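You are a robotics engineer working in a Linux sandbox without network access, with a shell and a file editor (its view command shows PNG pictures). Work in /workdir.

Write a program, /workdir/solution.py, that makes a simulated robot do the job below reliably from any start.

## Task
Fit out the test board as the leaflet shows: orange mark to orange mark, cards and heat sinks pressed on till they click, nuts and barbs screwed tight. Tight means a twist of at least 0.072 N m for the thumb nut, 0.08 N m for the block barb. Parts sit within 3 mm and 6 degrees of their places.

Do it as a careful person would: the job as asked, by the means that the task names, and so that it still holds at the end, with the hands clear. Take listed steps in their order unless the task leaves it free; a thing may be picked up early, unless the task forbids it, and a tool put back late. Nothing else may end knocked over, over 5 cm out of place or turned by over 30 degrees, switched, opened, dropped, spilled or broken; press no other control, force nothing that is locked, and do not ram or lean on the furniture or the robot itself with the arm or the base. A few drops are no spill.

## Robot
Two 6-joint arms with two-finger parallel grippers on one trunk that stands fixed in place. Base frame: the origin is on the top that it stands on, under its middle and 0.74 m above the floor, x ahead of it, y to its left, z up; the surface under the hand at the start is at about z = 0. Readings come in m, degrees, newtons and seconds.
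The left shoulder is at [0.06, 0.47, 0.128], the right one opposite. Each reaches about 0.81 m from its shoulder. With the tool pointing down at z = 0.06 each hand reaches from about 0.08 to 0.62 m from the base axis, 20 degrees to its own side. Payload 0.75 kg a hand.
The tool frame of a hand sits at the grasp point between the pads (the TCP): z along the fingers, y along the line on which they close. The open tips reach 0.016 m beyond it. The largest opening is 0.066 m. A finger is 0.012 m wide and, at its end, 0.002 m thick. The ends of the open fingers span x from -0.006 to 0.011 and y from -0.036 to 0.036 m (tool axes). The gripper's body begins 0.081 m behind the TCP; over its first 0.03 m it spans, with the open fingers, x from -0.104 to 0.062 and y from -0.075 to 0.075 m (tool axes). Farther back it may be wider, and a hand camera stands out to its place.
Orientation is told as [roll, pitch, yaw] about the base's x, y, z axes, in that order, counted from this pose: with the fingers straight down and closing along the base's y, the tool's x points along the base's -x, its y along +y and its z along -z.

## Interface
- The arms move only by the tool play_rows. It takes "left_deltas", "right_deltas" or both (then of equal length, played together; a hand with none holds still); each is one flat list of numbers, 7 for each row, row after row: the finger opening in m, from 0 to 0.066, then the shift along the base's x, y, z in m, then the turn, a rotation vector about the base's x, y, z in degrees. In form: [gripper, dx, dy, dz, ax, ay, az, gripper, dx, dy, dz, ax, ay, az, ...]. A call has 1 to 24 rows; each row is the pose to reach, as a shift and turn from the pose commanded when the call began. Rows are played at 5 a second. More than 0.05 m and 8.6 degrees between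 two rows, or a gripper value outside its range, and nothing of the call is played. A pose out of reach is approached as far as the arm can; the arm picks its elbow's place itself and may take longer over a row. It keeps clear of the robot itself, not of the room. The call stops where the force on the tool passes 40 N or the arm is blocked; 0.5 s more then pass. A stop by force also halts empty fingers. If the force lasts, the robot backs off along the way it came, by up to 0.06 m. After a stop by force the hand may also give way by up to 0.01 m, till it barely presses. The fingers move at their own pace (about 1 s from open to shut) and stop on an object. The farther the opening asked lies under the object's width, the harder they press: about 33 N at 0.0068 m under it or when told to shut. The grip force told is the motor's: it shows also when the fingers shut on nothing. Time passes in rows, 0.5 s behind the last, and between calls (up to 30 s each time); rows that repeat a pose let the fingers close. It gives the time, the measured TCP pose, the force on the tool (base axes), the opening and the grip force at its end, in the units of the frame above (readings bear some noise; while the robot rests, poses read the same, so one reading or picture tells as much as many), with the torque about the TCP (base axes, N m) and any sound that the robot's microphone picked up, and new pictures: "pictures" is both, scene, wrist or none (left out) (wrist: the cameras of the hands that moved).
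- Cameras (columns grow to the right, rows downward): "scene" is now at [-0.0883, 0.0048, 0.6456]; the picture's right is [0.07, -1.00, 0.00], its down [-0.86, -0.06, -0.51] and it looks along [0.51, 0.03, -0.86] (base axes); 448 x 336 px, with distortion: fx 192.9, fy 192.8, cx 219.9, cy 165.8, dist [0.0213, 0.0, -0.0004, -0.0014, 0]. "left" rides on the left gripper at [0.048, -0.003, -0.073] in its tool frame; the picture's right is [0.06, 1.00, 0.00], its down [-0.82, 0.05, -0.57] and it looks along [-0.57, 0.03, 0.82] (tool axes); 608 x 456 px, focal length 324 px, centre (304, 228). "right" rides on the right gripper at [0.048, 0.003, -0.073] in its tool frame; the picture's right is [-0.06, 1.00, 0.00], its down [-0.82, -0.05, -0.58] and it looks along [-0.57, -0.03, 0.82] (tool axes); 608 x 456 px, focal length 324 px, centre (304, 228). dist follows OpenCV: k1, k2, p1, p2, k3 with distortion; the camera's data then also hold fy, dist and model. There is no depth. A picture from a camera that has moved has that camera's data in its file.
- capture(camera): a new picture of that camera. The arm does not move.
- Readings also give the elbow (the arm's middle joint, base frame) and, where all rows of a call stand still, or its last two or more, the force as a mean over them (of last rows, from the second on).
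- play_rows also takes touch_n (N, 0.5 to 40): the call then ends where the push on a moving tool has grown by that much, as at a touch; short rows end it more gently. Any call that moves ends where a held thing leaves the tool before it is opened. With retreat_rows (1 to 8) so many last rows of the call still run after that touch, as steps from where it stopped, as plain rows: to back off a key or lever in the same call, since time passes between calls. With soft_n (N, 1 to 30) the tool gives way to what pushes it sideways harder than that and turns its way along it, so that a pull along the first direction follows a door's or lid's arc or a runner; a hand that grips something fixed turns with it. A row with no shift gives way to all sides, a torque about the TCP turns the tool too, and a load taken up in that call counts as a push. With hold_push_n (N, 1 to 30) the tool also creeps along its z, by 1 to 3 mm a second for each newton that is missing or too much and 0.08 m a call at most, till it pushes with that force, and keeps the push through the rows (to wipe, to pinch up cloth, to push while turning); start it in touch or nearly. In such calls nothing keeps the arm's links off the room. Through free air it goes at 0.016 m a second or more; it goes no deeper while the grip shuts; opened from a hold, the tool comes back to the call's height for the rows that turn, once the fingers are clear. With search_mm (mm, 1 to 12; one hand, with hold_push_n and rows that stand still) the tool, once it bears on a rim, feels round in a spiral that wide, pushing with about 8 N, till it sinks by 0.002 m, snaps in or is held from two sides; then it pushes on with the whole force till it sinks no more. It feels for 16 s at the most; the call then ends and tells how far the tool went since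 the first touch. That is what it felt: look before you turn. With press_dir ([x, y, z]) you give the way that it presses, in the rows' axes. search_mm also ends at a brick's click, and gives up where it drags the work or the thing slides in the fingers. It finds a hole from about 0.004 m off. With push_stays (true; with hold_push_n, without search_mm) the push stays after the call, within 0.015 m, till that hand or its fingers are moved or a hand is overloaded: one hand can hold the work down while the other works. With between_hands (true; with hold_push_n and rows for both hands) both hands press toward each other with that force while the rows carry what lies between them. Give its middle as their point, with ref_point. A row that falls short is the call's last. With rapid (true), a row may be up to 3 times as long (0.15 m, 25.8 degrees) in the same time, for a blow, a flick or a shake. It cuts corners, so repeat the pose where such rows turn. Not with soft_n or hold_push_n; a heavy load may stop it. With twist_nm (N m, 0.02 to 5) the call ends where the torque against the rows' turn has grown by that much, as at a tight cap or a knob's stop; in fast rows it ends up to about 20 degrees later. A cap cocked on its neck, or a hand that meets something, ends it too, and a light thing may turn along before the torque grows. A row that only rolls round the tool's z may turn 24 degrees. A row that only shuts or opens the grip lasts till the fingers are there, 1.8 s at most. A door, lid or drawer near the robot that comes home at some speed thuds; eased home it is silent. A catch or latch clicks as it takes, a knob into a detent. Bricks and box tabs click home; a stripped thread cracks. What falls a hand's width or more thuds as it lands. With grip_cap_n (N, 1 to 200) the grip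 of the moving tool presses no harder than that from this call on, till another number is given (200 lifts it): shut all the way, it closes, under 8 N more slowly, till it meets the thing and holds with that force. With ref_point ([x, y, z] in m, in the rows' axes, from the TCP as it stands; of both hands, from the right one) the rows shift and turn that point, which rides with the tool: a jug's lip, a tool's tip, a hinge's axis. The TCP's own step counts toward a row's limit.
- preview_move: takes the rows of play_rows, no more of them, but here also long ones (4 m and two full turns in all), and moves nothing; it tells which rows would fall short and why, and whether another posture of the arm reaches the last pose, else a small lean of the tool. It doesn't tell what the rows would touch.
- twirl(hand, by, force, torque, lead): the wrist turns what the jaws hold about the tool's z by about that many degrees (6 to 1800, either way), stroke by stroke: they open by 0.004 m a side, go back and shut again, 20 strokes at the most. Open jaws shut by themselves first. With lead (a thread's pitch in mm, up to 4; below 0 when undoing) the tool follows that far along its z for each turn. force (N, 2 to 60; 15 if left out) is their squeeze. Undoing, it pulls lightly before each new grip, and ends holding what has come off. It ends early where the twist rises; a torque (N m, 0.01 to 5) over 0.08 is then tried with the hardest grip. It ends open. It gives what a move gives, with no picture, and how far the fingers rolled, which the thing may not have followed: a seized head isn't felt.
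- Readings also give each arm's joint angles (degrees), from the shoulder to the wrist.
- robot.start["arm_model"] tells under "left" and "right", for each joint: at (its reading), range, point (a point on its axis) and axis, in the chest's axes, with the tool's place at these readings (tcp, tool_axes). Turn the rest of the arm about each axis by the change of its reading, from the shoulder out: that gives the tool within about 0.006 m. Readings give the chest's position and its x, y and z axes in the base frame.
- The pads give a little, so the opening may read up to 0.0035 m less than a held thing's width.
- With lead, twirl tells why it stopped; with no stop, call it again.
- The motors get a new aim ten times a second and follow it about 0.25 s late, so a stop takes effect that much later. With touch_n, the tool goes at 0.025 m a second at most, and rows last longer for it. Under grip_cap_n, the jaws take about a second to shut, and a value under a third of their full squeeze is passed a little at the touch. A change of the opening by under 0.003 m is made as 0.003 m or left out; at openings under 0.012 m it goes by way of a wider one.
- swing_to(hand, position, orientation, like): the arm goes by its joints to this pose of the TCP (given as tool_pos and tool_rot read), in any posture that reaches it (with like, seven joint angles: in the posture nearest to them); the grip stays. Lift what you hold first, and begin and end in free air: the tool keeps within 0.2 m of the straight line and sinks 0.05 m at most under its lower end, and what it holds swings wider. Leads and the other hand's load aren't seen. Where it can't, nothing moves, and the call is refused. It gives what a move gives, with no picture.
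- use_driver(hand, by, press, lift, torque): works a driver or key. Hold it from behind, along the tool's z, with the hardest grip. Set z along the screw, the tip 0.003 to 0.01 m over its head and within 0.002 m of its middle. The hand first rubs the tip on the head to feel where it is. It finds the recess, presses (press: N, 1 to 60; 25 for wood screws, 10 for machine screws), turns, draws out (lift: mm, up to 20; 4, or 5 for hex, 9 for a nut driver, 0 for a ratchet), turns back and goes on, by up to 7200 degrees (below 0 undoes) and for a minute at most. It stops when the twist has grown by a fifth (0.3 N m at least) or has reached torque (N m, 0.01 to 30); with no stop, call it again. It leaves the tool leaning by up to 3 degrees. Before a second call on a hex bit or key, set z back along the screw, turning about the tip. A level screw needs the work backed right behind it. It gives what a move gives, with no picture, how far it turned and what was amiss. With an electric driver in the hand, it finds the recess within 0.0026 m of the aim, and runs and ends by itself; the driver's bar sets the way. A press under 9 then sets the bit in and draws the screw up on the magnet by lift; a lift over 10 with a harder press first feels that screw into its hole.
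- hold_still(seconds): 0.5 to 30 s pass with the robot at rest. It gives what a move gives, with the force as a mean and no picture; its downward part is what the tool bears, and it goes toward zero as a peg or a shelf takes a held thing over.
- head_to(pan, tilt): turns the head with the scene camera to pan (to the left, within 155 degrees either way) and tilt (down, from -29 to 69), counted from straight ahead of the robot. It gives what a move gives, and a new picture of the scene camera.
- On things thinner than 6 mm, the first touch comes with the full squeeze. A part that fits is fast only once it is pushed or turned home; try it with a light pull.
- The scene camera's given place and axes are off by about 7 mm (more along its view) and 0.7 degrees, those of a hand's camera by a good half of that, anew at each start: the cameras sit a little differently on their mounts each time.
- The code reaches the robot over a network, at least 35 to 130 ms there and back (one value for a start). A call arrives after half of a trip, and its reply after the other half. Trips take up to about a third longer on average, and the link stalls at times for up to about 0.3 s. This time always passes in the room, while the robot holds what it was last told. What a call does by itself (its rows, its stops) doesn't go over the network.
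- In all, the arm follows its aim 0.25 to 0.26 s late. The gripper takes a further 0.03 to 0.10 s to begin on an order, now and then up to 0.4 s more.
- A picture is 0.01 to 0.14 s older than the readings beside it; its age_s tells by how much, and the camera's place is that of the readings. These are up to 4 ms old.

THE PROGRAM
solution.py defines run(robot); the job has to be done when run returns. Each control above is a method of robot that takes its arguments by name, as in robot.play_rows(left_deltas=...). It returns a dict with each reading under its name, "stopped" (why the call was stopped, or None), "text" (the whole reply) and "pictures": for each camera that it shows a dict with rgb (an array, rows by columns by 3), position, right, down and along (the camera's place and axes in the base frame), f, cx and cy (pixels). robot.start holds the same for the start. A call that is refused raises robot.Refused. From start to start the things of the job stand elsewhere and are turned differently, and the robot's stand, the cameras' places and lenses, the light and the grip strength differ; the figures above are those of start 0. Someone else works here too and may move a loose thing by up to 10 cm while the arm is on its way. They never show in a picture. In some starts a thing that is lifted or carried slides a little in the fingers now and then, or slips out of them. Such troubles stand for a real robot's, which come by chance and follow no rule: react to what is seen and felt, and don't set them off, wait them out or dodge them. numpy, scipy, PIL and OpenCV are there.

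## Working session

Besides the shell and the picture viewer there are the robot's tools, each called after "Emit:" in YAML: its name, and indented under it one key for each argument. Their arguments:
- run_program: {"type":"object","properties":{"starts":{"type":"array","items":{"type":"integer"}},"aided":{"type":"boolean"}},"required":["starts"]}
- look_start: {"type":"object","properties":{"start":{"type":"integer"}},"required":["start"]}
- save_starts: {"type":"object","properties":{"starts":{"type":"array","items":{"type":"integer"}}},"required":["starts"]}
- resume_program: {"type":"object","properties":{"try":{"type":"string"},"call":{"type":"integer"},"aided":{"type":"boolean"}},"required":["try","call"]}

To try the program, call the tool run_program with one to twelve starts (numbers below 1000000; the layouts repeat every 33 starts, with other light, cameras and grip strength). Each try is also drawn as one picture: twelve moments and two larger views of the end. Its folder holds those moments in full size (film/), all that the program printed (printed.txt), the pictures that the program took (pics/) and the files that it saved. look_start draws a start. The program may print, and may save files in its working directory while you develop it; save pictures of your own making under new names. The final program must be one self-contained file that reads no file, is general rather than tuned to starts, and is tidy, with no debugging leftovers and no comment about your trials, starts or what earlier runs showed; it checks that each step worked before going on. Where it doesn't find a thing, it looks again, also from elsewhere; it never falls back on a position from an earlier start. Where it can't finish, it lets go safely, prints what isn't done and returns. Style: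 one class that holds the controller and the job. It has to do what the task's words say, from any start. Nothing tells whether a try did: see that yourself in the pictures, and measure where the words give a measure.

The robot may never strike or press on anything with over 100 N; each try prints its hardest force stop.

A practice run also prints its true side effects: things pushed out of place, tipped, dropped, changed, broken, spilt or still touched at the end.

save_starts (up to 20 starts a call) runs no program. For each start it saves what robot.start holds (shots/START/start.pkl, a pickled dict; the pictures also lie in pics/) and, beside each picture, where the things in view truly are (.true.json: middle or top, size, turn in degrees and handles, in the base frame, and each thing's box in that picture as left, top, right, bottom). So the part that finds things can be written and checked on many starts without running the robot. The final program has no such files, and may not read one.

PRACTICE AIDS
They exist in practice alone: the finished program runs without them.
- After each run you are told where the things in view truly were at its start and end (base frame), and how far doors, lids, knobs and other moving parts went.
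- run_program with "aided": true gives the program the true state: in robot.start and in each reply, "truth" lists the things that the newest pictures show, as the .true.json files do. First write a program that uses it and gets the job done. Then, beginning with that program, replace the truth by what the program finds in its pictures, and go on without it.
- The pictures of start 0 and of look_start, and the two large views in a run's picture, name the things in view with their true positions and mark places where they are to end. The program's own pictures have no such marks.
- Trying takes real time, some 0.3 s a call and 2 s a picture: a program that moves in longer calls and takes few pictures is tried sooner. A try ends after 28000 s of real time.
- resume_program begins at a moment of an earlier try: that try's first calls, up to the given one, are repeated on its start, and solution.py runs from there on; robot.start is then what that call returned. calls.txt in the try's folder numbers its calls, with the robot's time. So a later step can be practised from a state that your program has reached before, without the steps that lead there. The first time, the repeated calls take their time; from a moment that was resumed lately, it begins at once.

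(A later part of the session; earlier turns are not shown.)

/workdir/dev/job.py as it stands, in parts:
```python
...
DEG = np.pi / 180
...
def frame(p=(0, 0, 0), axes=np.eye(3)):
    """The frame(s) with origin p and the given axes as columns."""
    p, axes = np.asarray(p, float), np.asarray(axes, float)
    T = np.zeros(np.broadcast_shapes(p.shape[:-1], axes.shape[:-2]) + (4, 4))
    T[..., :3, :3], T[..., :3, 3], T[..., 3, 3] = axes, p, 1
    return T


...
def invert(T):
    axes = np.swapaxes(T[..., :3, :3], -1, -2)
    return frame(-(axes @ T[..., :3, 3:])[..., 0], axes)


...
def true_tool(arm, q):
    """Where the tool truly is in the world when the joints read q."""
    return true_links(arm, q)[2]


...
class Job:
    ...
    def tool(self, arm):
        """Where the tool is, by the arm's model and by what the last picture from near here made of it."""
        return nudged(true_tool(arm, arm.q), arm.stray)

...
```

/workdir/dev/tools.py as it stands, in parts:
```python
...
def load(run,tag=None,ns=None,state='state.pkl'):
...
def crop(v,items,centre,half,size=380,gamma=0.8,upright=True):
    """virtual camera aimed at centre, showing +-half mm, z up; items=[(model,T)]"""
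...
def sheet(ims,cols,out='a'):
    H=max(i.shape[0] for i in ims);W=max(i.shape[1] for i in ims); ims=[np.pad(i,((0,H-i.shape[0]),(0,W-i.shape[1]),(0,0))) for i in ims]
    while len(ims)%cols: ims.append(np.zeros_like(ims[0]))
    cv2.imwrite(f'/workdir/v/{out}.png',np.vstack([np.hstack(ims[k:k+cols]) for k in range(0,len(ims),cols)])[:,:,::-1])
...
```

View /workdir/v/a.png

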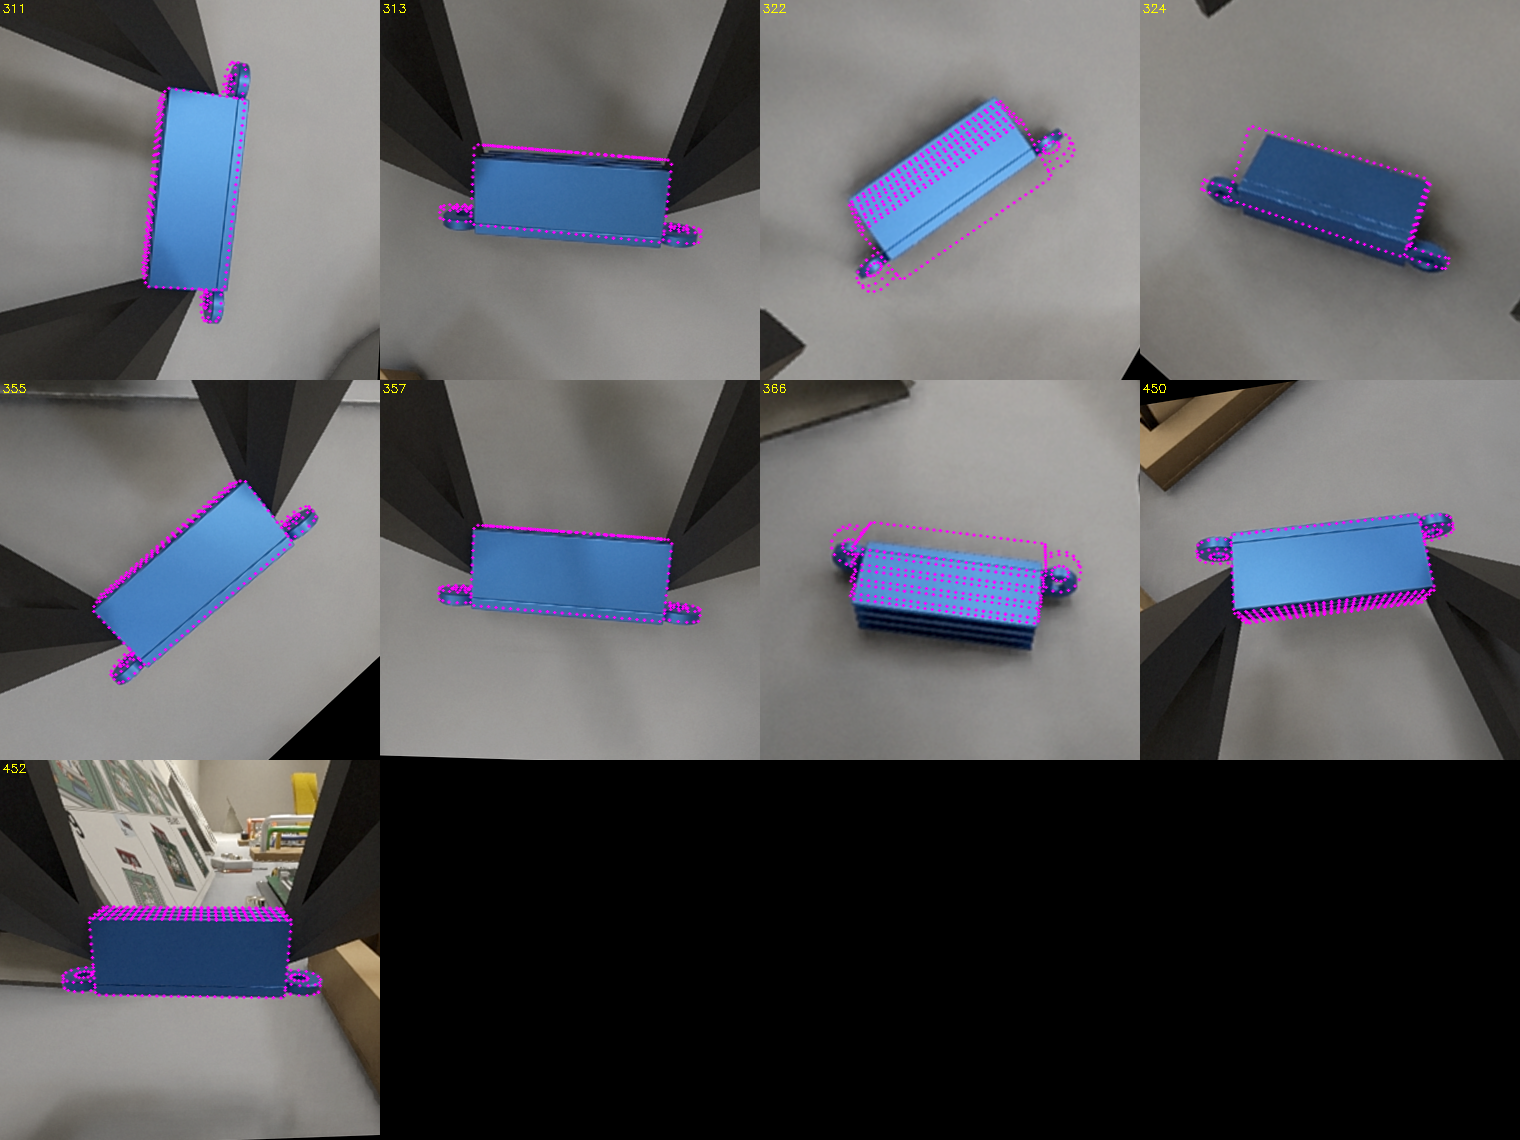

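```bash
cd /workdir/dev && python3 - <<'E'
from tools import *
V,st=load('027_start6',ns=[311,313,357,385,333,452]); ims=[]
for v in V:
    K=KIND[v.load[0]]; T=v.tool@v.load[2]; ims.append(crop(v,[],T[:3,3],42,500,0.55))
sheet(ims,3)
E
```

```text
(no output)
```

View /workdir/v/a.png

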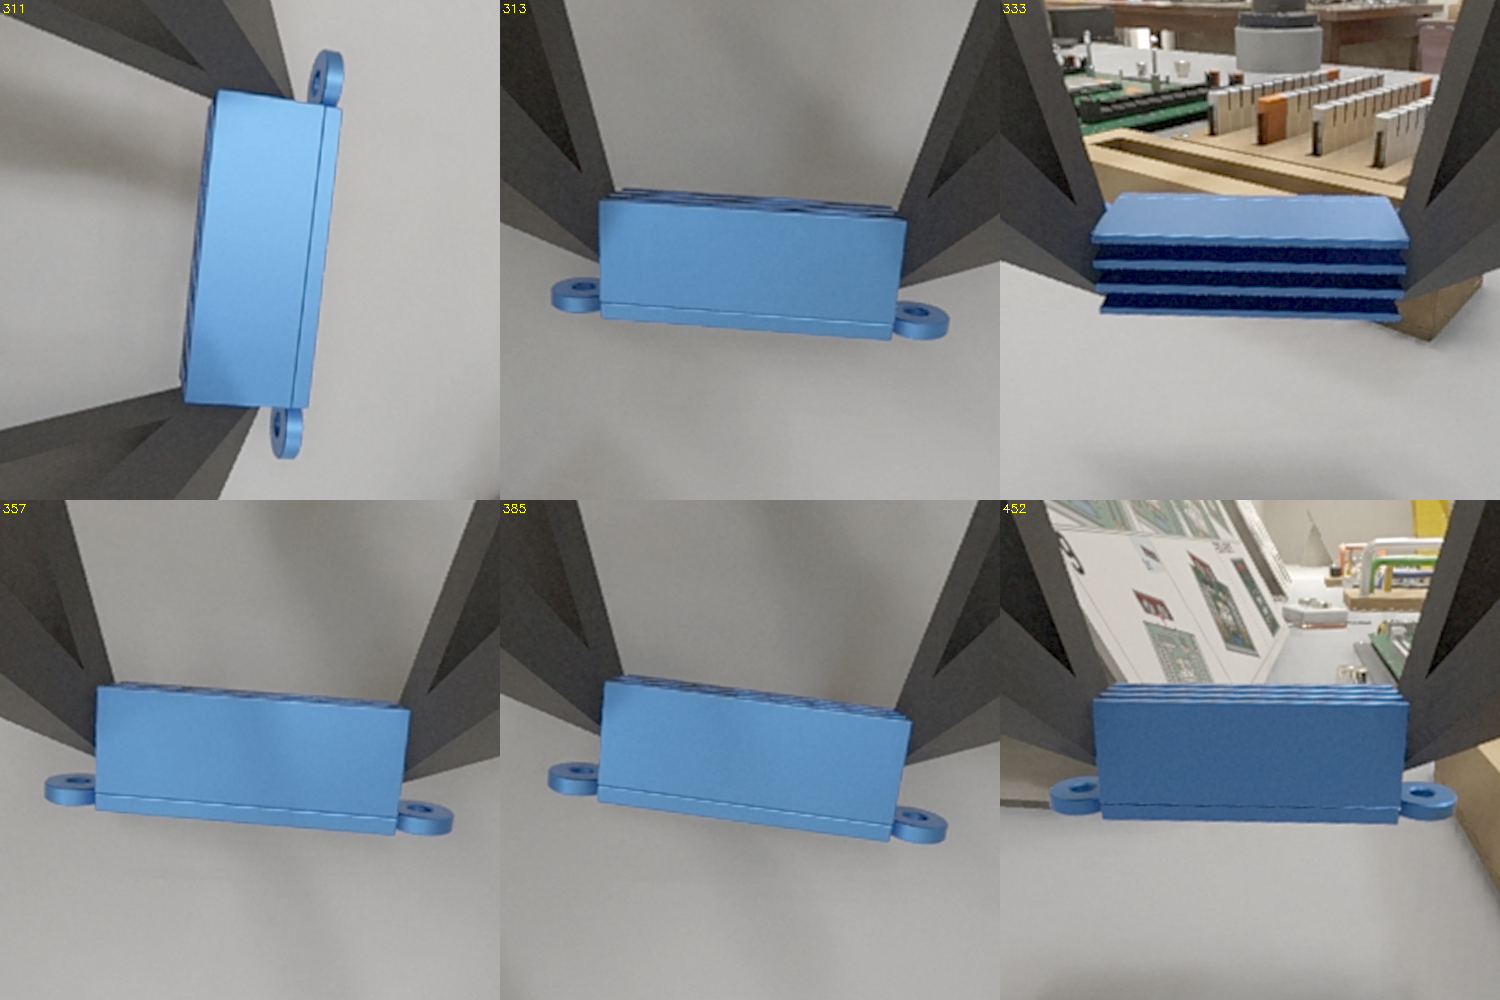

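```bash
cd /workdir/dev && python3 - <<'E'
from tools import *
for run,seqs in (('027_start6',[(313,322,326),(357,366,370),(385,394,399),(408,417,421),(430,439,443),(452,461,466)]),):
  V,st=load(run,ns=range(300,470)); by={v.n:v for v in V}; arm=st.arms[0]
  for a,b,c in seqs:
    v=by[a]; put=[m for m in st.moves if m[0]>a][1]; T=true_tool(arm,put[5]); P0=[T_ for n,T_,s in by[min(n for n in by if n>a)].parts if n=='narrow heat sink'][0]
    nx=sorted(n for n in by if n>a)[2]; P1=[T_ for n,T_,s in by[nx].parts if n=='narrow heat sink'][0]
    L=invert(P0)@P1; H=invert(P0)@T
    print(a,'hand dir in part',H[:3,2],'tip',(H@frame((3.2,0,16)))[:3,3],'after: at',L[:3,3],'fins to',L[:3,2],'F',put[7][:3],'true z',[(t['centre'][2],t['tilt']) for t in v.truth if 'narrow' in t['name']],'model',(v.tool@v.load[2])[2,3].round(1))
    print('     ',[(m[0],((m[5]-m[2])/DEG).round(1).tolist()) for m in st.moves if put[0]<m[0]<put[0]+0])
E
```

```text
313 hand dir in part [-0.84 -0.01 -0.54] tip [-2.17 -0.34 -0.3 ] after: at [-9.12 -0.49 -1.45] fins to [-0.53 -0.01  0.85] F [1.  0.2 2. ] true z [(0.053, 47)] model 55.4
      []
357 hand dir in part [-0.84 -0.   -0.54] tip [-4.63 -0.91 -0.33] after: at [-8.4  -0.1  -2.31] fins to [-0.54 -0.01  0.84] F [0.4 0.6 1.3] true z [(0.056, 52)] model 55.7
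      []
385 hand dir in part [-0.85 -0.09 -0.51] tip [-4.74 -0.55  3.06] after: at [-10.2    0.42  -0.09] fins to [-0.49 -0.08  0.87] F [1.5 0.2 6.3] true z [(0.053, 52)] model 53.8
      []
408 hand dir in part [-0.83 -0.01 -0.55] tip [-4.52 -1.33 -1.16] after: at [-8.19 -0.18 -3.06] fins to [-0.55  0.    0.83] F [-1.3  0.1  6. ] true z [(0.053, 53)] model 54.9
      []
430 hand dir in part [-0.84 -0.1  -0.54] tip [-5.95 -1.48 -0.1 ] after: at [-10.18  -0.26  -1.69] fins to [-0.54 -0.04  0.84] F [0.8 0.2 3.3] true z [(0.055, 52)] model 55.8
      []
452 hand dir in part [-0.69 -0.   -0.72] tip [-1.79 -1.19  1.28] after: at [ 0.84 -3.46  0.34] fins to [ 0.01 -0.01  1.  ] F [1.3 0.3 4.9] true z [(0.049, 1)] model 48.7
      []
```

```bash
cd /workdir && cat src/35_fit.py; sed -n 1,95p src/10_geometry.py | grep -n '^def \|"""' | cut -c1-140; grep -n 'kind\.width\|kind\.grasps\|kind\.fits\|kind\.cost\|arm\.grasp' src/*.py | wc -l
```

```text
# ------------------------------------------------------------------------------------ fitting models to pictures

def tone_of(view):
    """The picture, slightly smoothed. Also notes its grain."""
    if not hasattr(view, 'tone'):
        view.tone = cv2.GaussianBlur(view.rgb, (0, 0), 0.7)
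        steps = np.diff(view.tone[:160:2, ::4].astype(float), axis=0)
        view.grain = float(np.mean(np.sort(length(steps), None)[:steps.size // 5])) / 2 + 0.1
    return view.tone


def edge_strength(view, slope, brightness):
    """From 0 to 1: how sure a slope of the tone is an edge, in shade as in light."""
    slope = np.maximum(slope - 0.7 * view.grain, 0)
    return slope / (slope + 1.5 * view.grain + 0.015 * (brightness + 25))


def unhidden(view, points, blockers):
    pixels, depth = project(view, points)
    clear = (depth > 20) & ((pixels > 3) & (pixels < np.array(view.rgb.shape[1::-1]) - 4)).all(1)
    for model, T in blockers:
        back = invert(T)
        clear[clear] = ~hidden_by(model, (back @ view.pose)[:3, 3], carry(back, points[clear]))
    return clear


def edges_in_view(model, T, view, blockers=()):
    """The model's visible edge points: places, pixels, normals in the picture, and lengths in pixels."""
    edges = model.edges
    sight = unit((invert(T) @ view.pose)[:3, 3] - edges[:, :3])
    left, right = (sight * edges[:, 6:9]).sum(1), (sight * edges[:, 9:12]).sum(1)
    edges = edges[np.where(edges[:, 12] > 0, left * right < 0, np.maximum(left, right) > 0.12)]
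    edges = edges[unhidden(view, carry(T, edges[:, :3]), [(model, T), *blockers])]
    points = carry(T, edges[:, :3])
    pixels = project(view, points)[0]
    along = project(view, points + (edges[:, 3:6] * edges[:, 13:]) @ T[:3, :3].T)[0] - pixels
    return points, pixels, unit(along)[:, ::-1] * (1, -1), length(along)


def edge_profiles(view, pixels, normals, reach):
    """The edges that cross each point's normal within reach: offsets and strengths from 0 to 1."""
    offsets = np.arange(-reach - 2, reach + 3, dtype=float)
    spots = (pixels[:, None, None] + offsets[:, None, None] * normals[:, None, None]
             + np.array([-1.0, 0, 1])[:, None] * (normals[:, ::-1] * (1, -1))[:, None, None]).astype(np.float32)
    tone = cv2.remap(tone_of(view), spots.reshape(len(pixels), -1, 2), None, cv2.INTER_LINEAR,
                     borderMode=cv2.BORDER_REPLICATE).reshape(len(pixels), -1, 3, 3).astype(np.float32)
    across = length((tone[:, 2:] - tone[:, :-2]).mean(2)) / 2
    sideways = length(tone[:, 1:-1, 2] - tone[:, 1:-1, 0])[:, 1:-1] / 2
    before, here, after = across[:, :-2], across[:, 1:-1], across[:, 2:]
    peak = (here > before) & (here >= after)
    fine = np.where(peak, (after - before) / np.maximum(4 * here - 2 * before - 2 * after, 1e-9), 0)
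    return offsets[2:-2] + fine, peak * edge_strength(view, here - 0.8 * sideways, tone[:, 2:-2, 1, 1])


def fit_edges(sights, T, doubt, prior=None, reaches=(6, 3, 2, 2)):
    """Lays a model's edges on those in the pictures.

    sights: (model, view, blockers) for each picture; doubt: the covariance of the prior frame.
    Gives the frame, its covariance and the share of the edges that the pictures bear out."""
    prior, stiffness = T if prior is None else prior, np.linalg.inv(doubt)
    normal, share = stiffness, 0.0
    for reach in reaches:
        rows = []
        for model, view, blockers in sights:
            points, pixels, normals, sizes = edges_in_view(model, T, view, blockers)
            if len(points):
                slopes = np.einsum('na,nai->ni', normals, pixel_slopes(view, points, T[:3, 3]))
                rows.append((slopes, sizes, *edge_profiles(view, pixels, normals, reach)))
        if not rows:
            return T, doubt, 0.0
        slopes, sizes, offsets, strengths = (np.concatenate(column) for column in zip(*rows))
        step, pull, each = np.zeros(6), gap(prior, T), np.arange(len(slopes))
        for width in np.geomspace(0.55 * reach, 0.6, 5):
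            misses = offsets - (slopes @ step)[:, None]
            votes = strengths * np.exp(-0.5 * (misses / width) ** 2)
            best = votes.argmax(1)
            weight = votes[each, best] * strengths[each, best] * sizes / 8 / 0.4 ** 2
            normal = stiffness + slopes.T @ (weight[:, None] * slopes)
            step = np.linalg.solve(normal, stiffness @ pull + slopes.T @ (weight * offsets[each, best]))
        T, share = nudged(T, step), sizes @ votes[each, best] / sizes.sum()
    return T, np.linalg.inv(normal), share


def doubt_of(shift, degrees):
    """A covariance from the spreads along and about the three axes."""
    return np.diag(np.r_[np.broadcast_to(shift, 3), np.broadcast_to(degrees, 3) * DEG] ** 2)


def doubt_along(ray, depth, sideways, degrees):
    """A covariance with one spread along a ray and another across it."""
    doubt = doubt_of(sideways, degrees)
    doubt[:3, :3] += (depth ** 2 - sideways ** 2) * np.outer(unit(ray), unit(ray))
    return doubt
1:"""Fits out the test board with two arms.
6:"""
24:def unit(v):
29:def length(v):
33:def frame(p=(0, 0, 0), axes=np.eye(3)):
34:    """The frame(s) with origin p and the given axes as columns."""
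41:def turn(vector):
42:    """The frame(s) turned by a rotation vector."""
47:def about(axis, angle):
51:def turn_of(T):
55:def invert(T):
60:def carry(T, points):
61:    """Points (n x 3) taken through one frame or many."""
65:def nudged(T, step):
66:    """T shifted by step[:3] and turned about its own origin by step[3:], in the outer axes."""
70:def gap(goal, T):
71:    """The step that nudges T onto goal."""
75:def raised(T, height):
79:def backed(T, distance):
83:def facing(z, y, p=(0, 0, 0)):
84:    """The frame(s) at p with the given z axis, and a y axis as near to y as can be."""
91:def grid(*axes):
24
```

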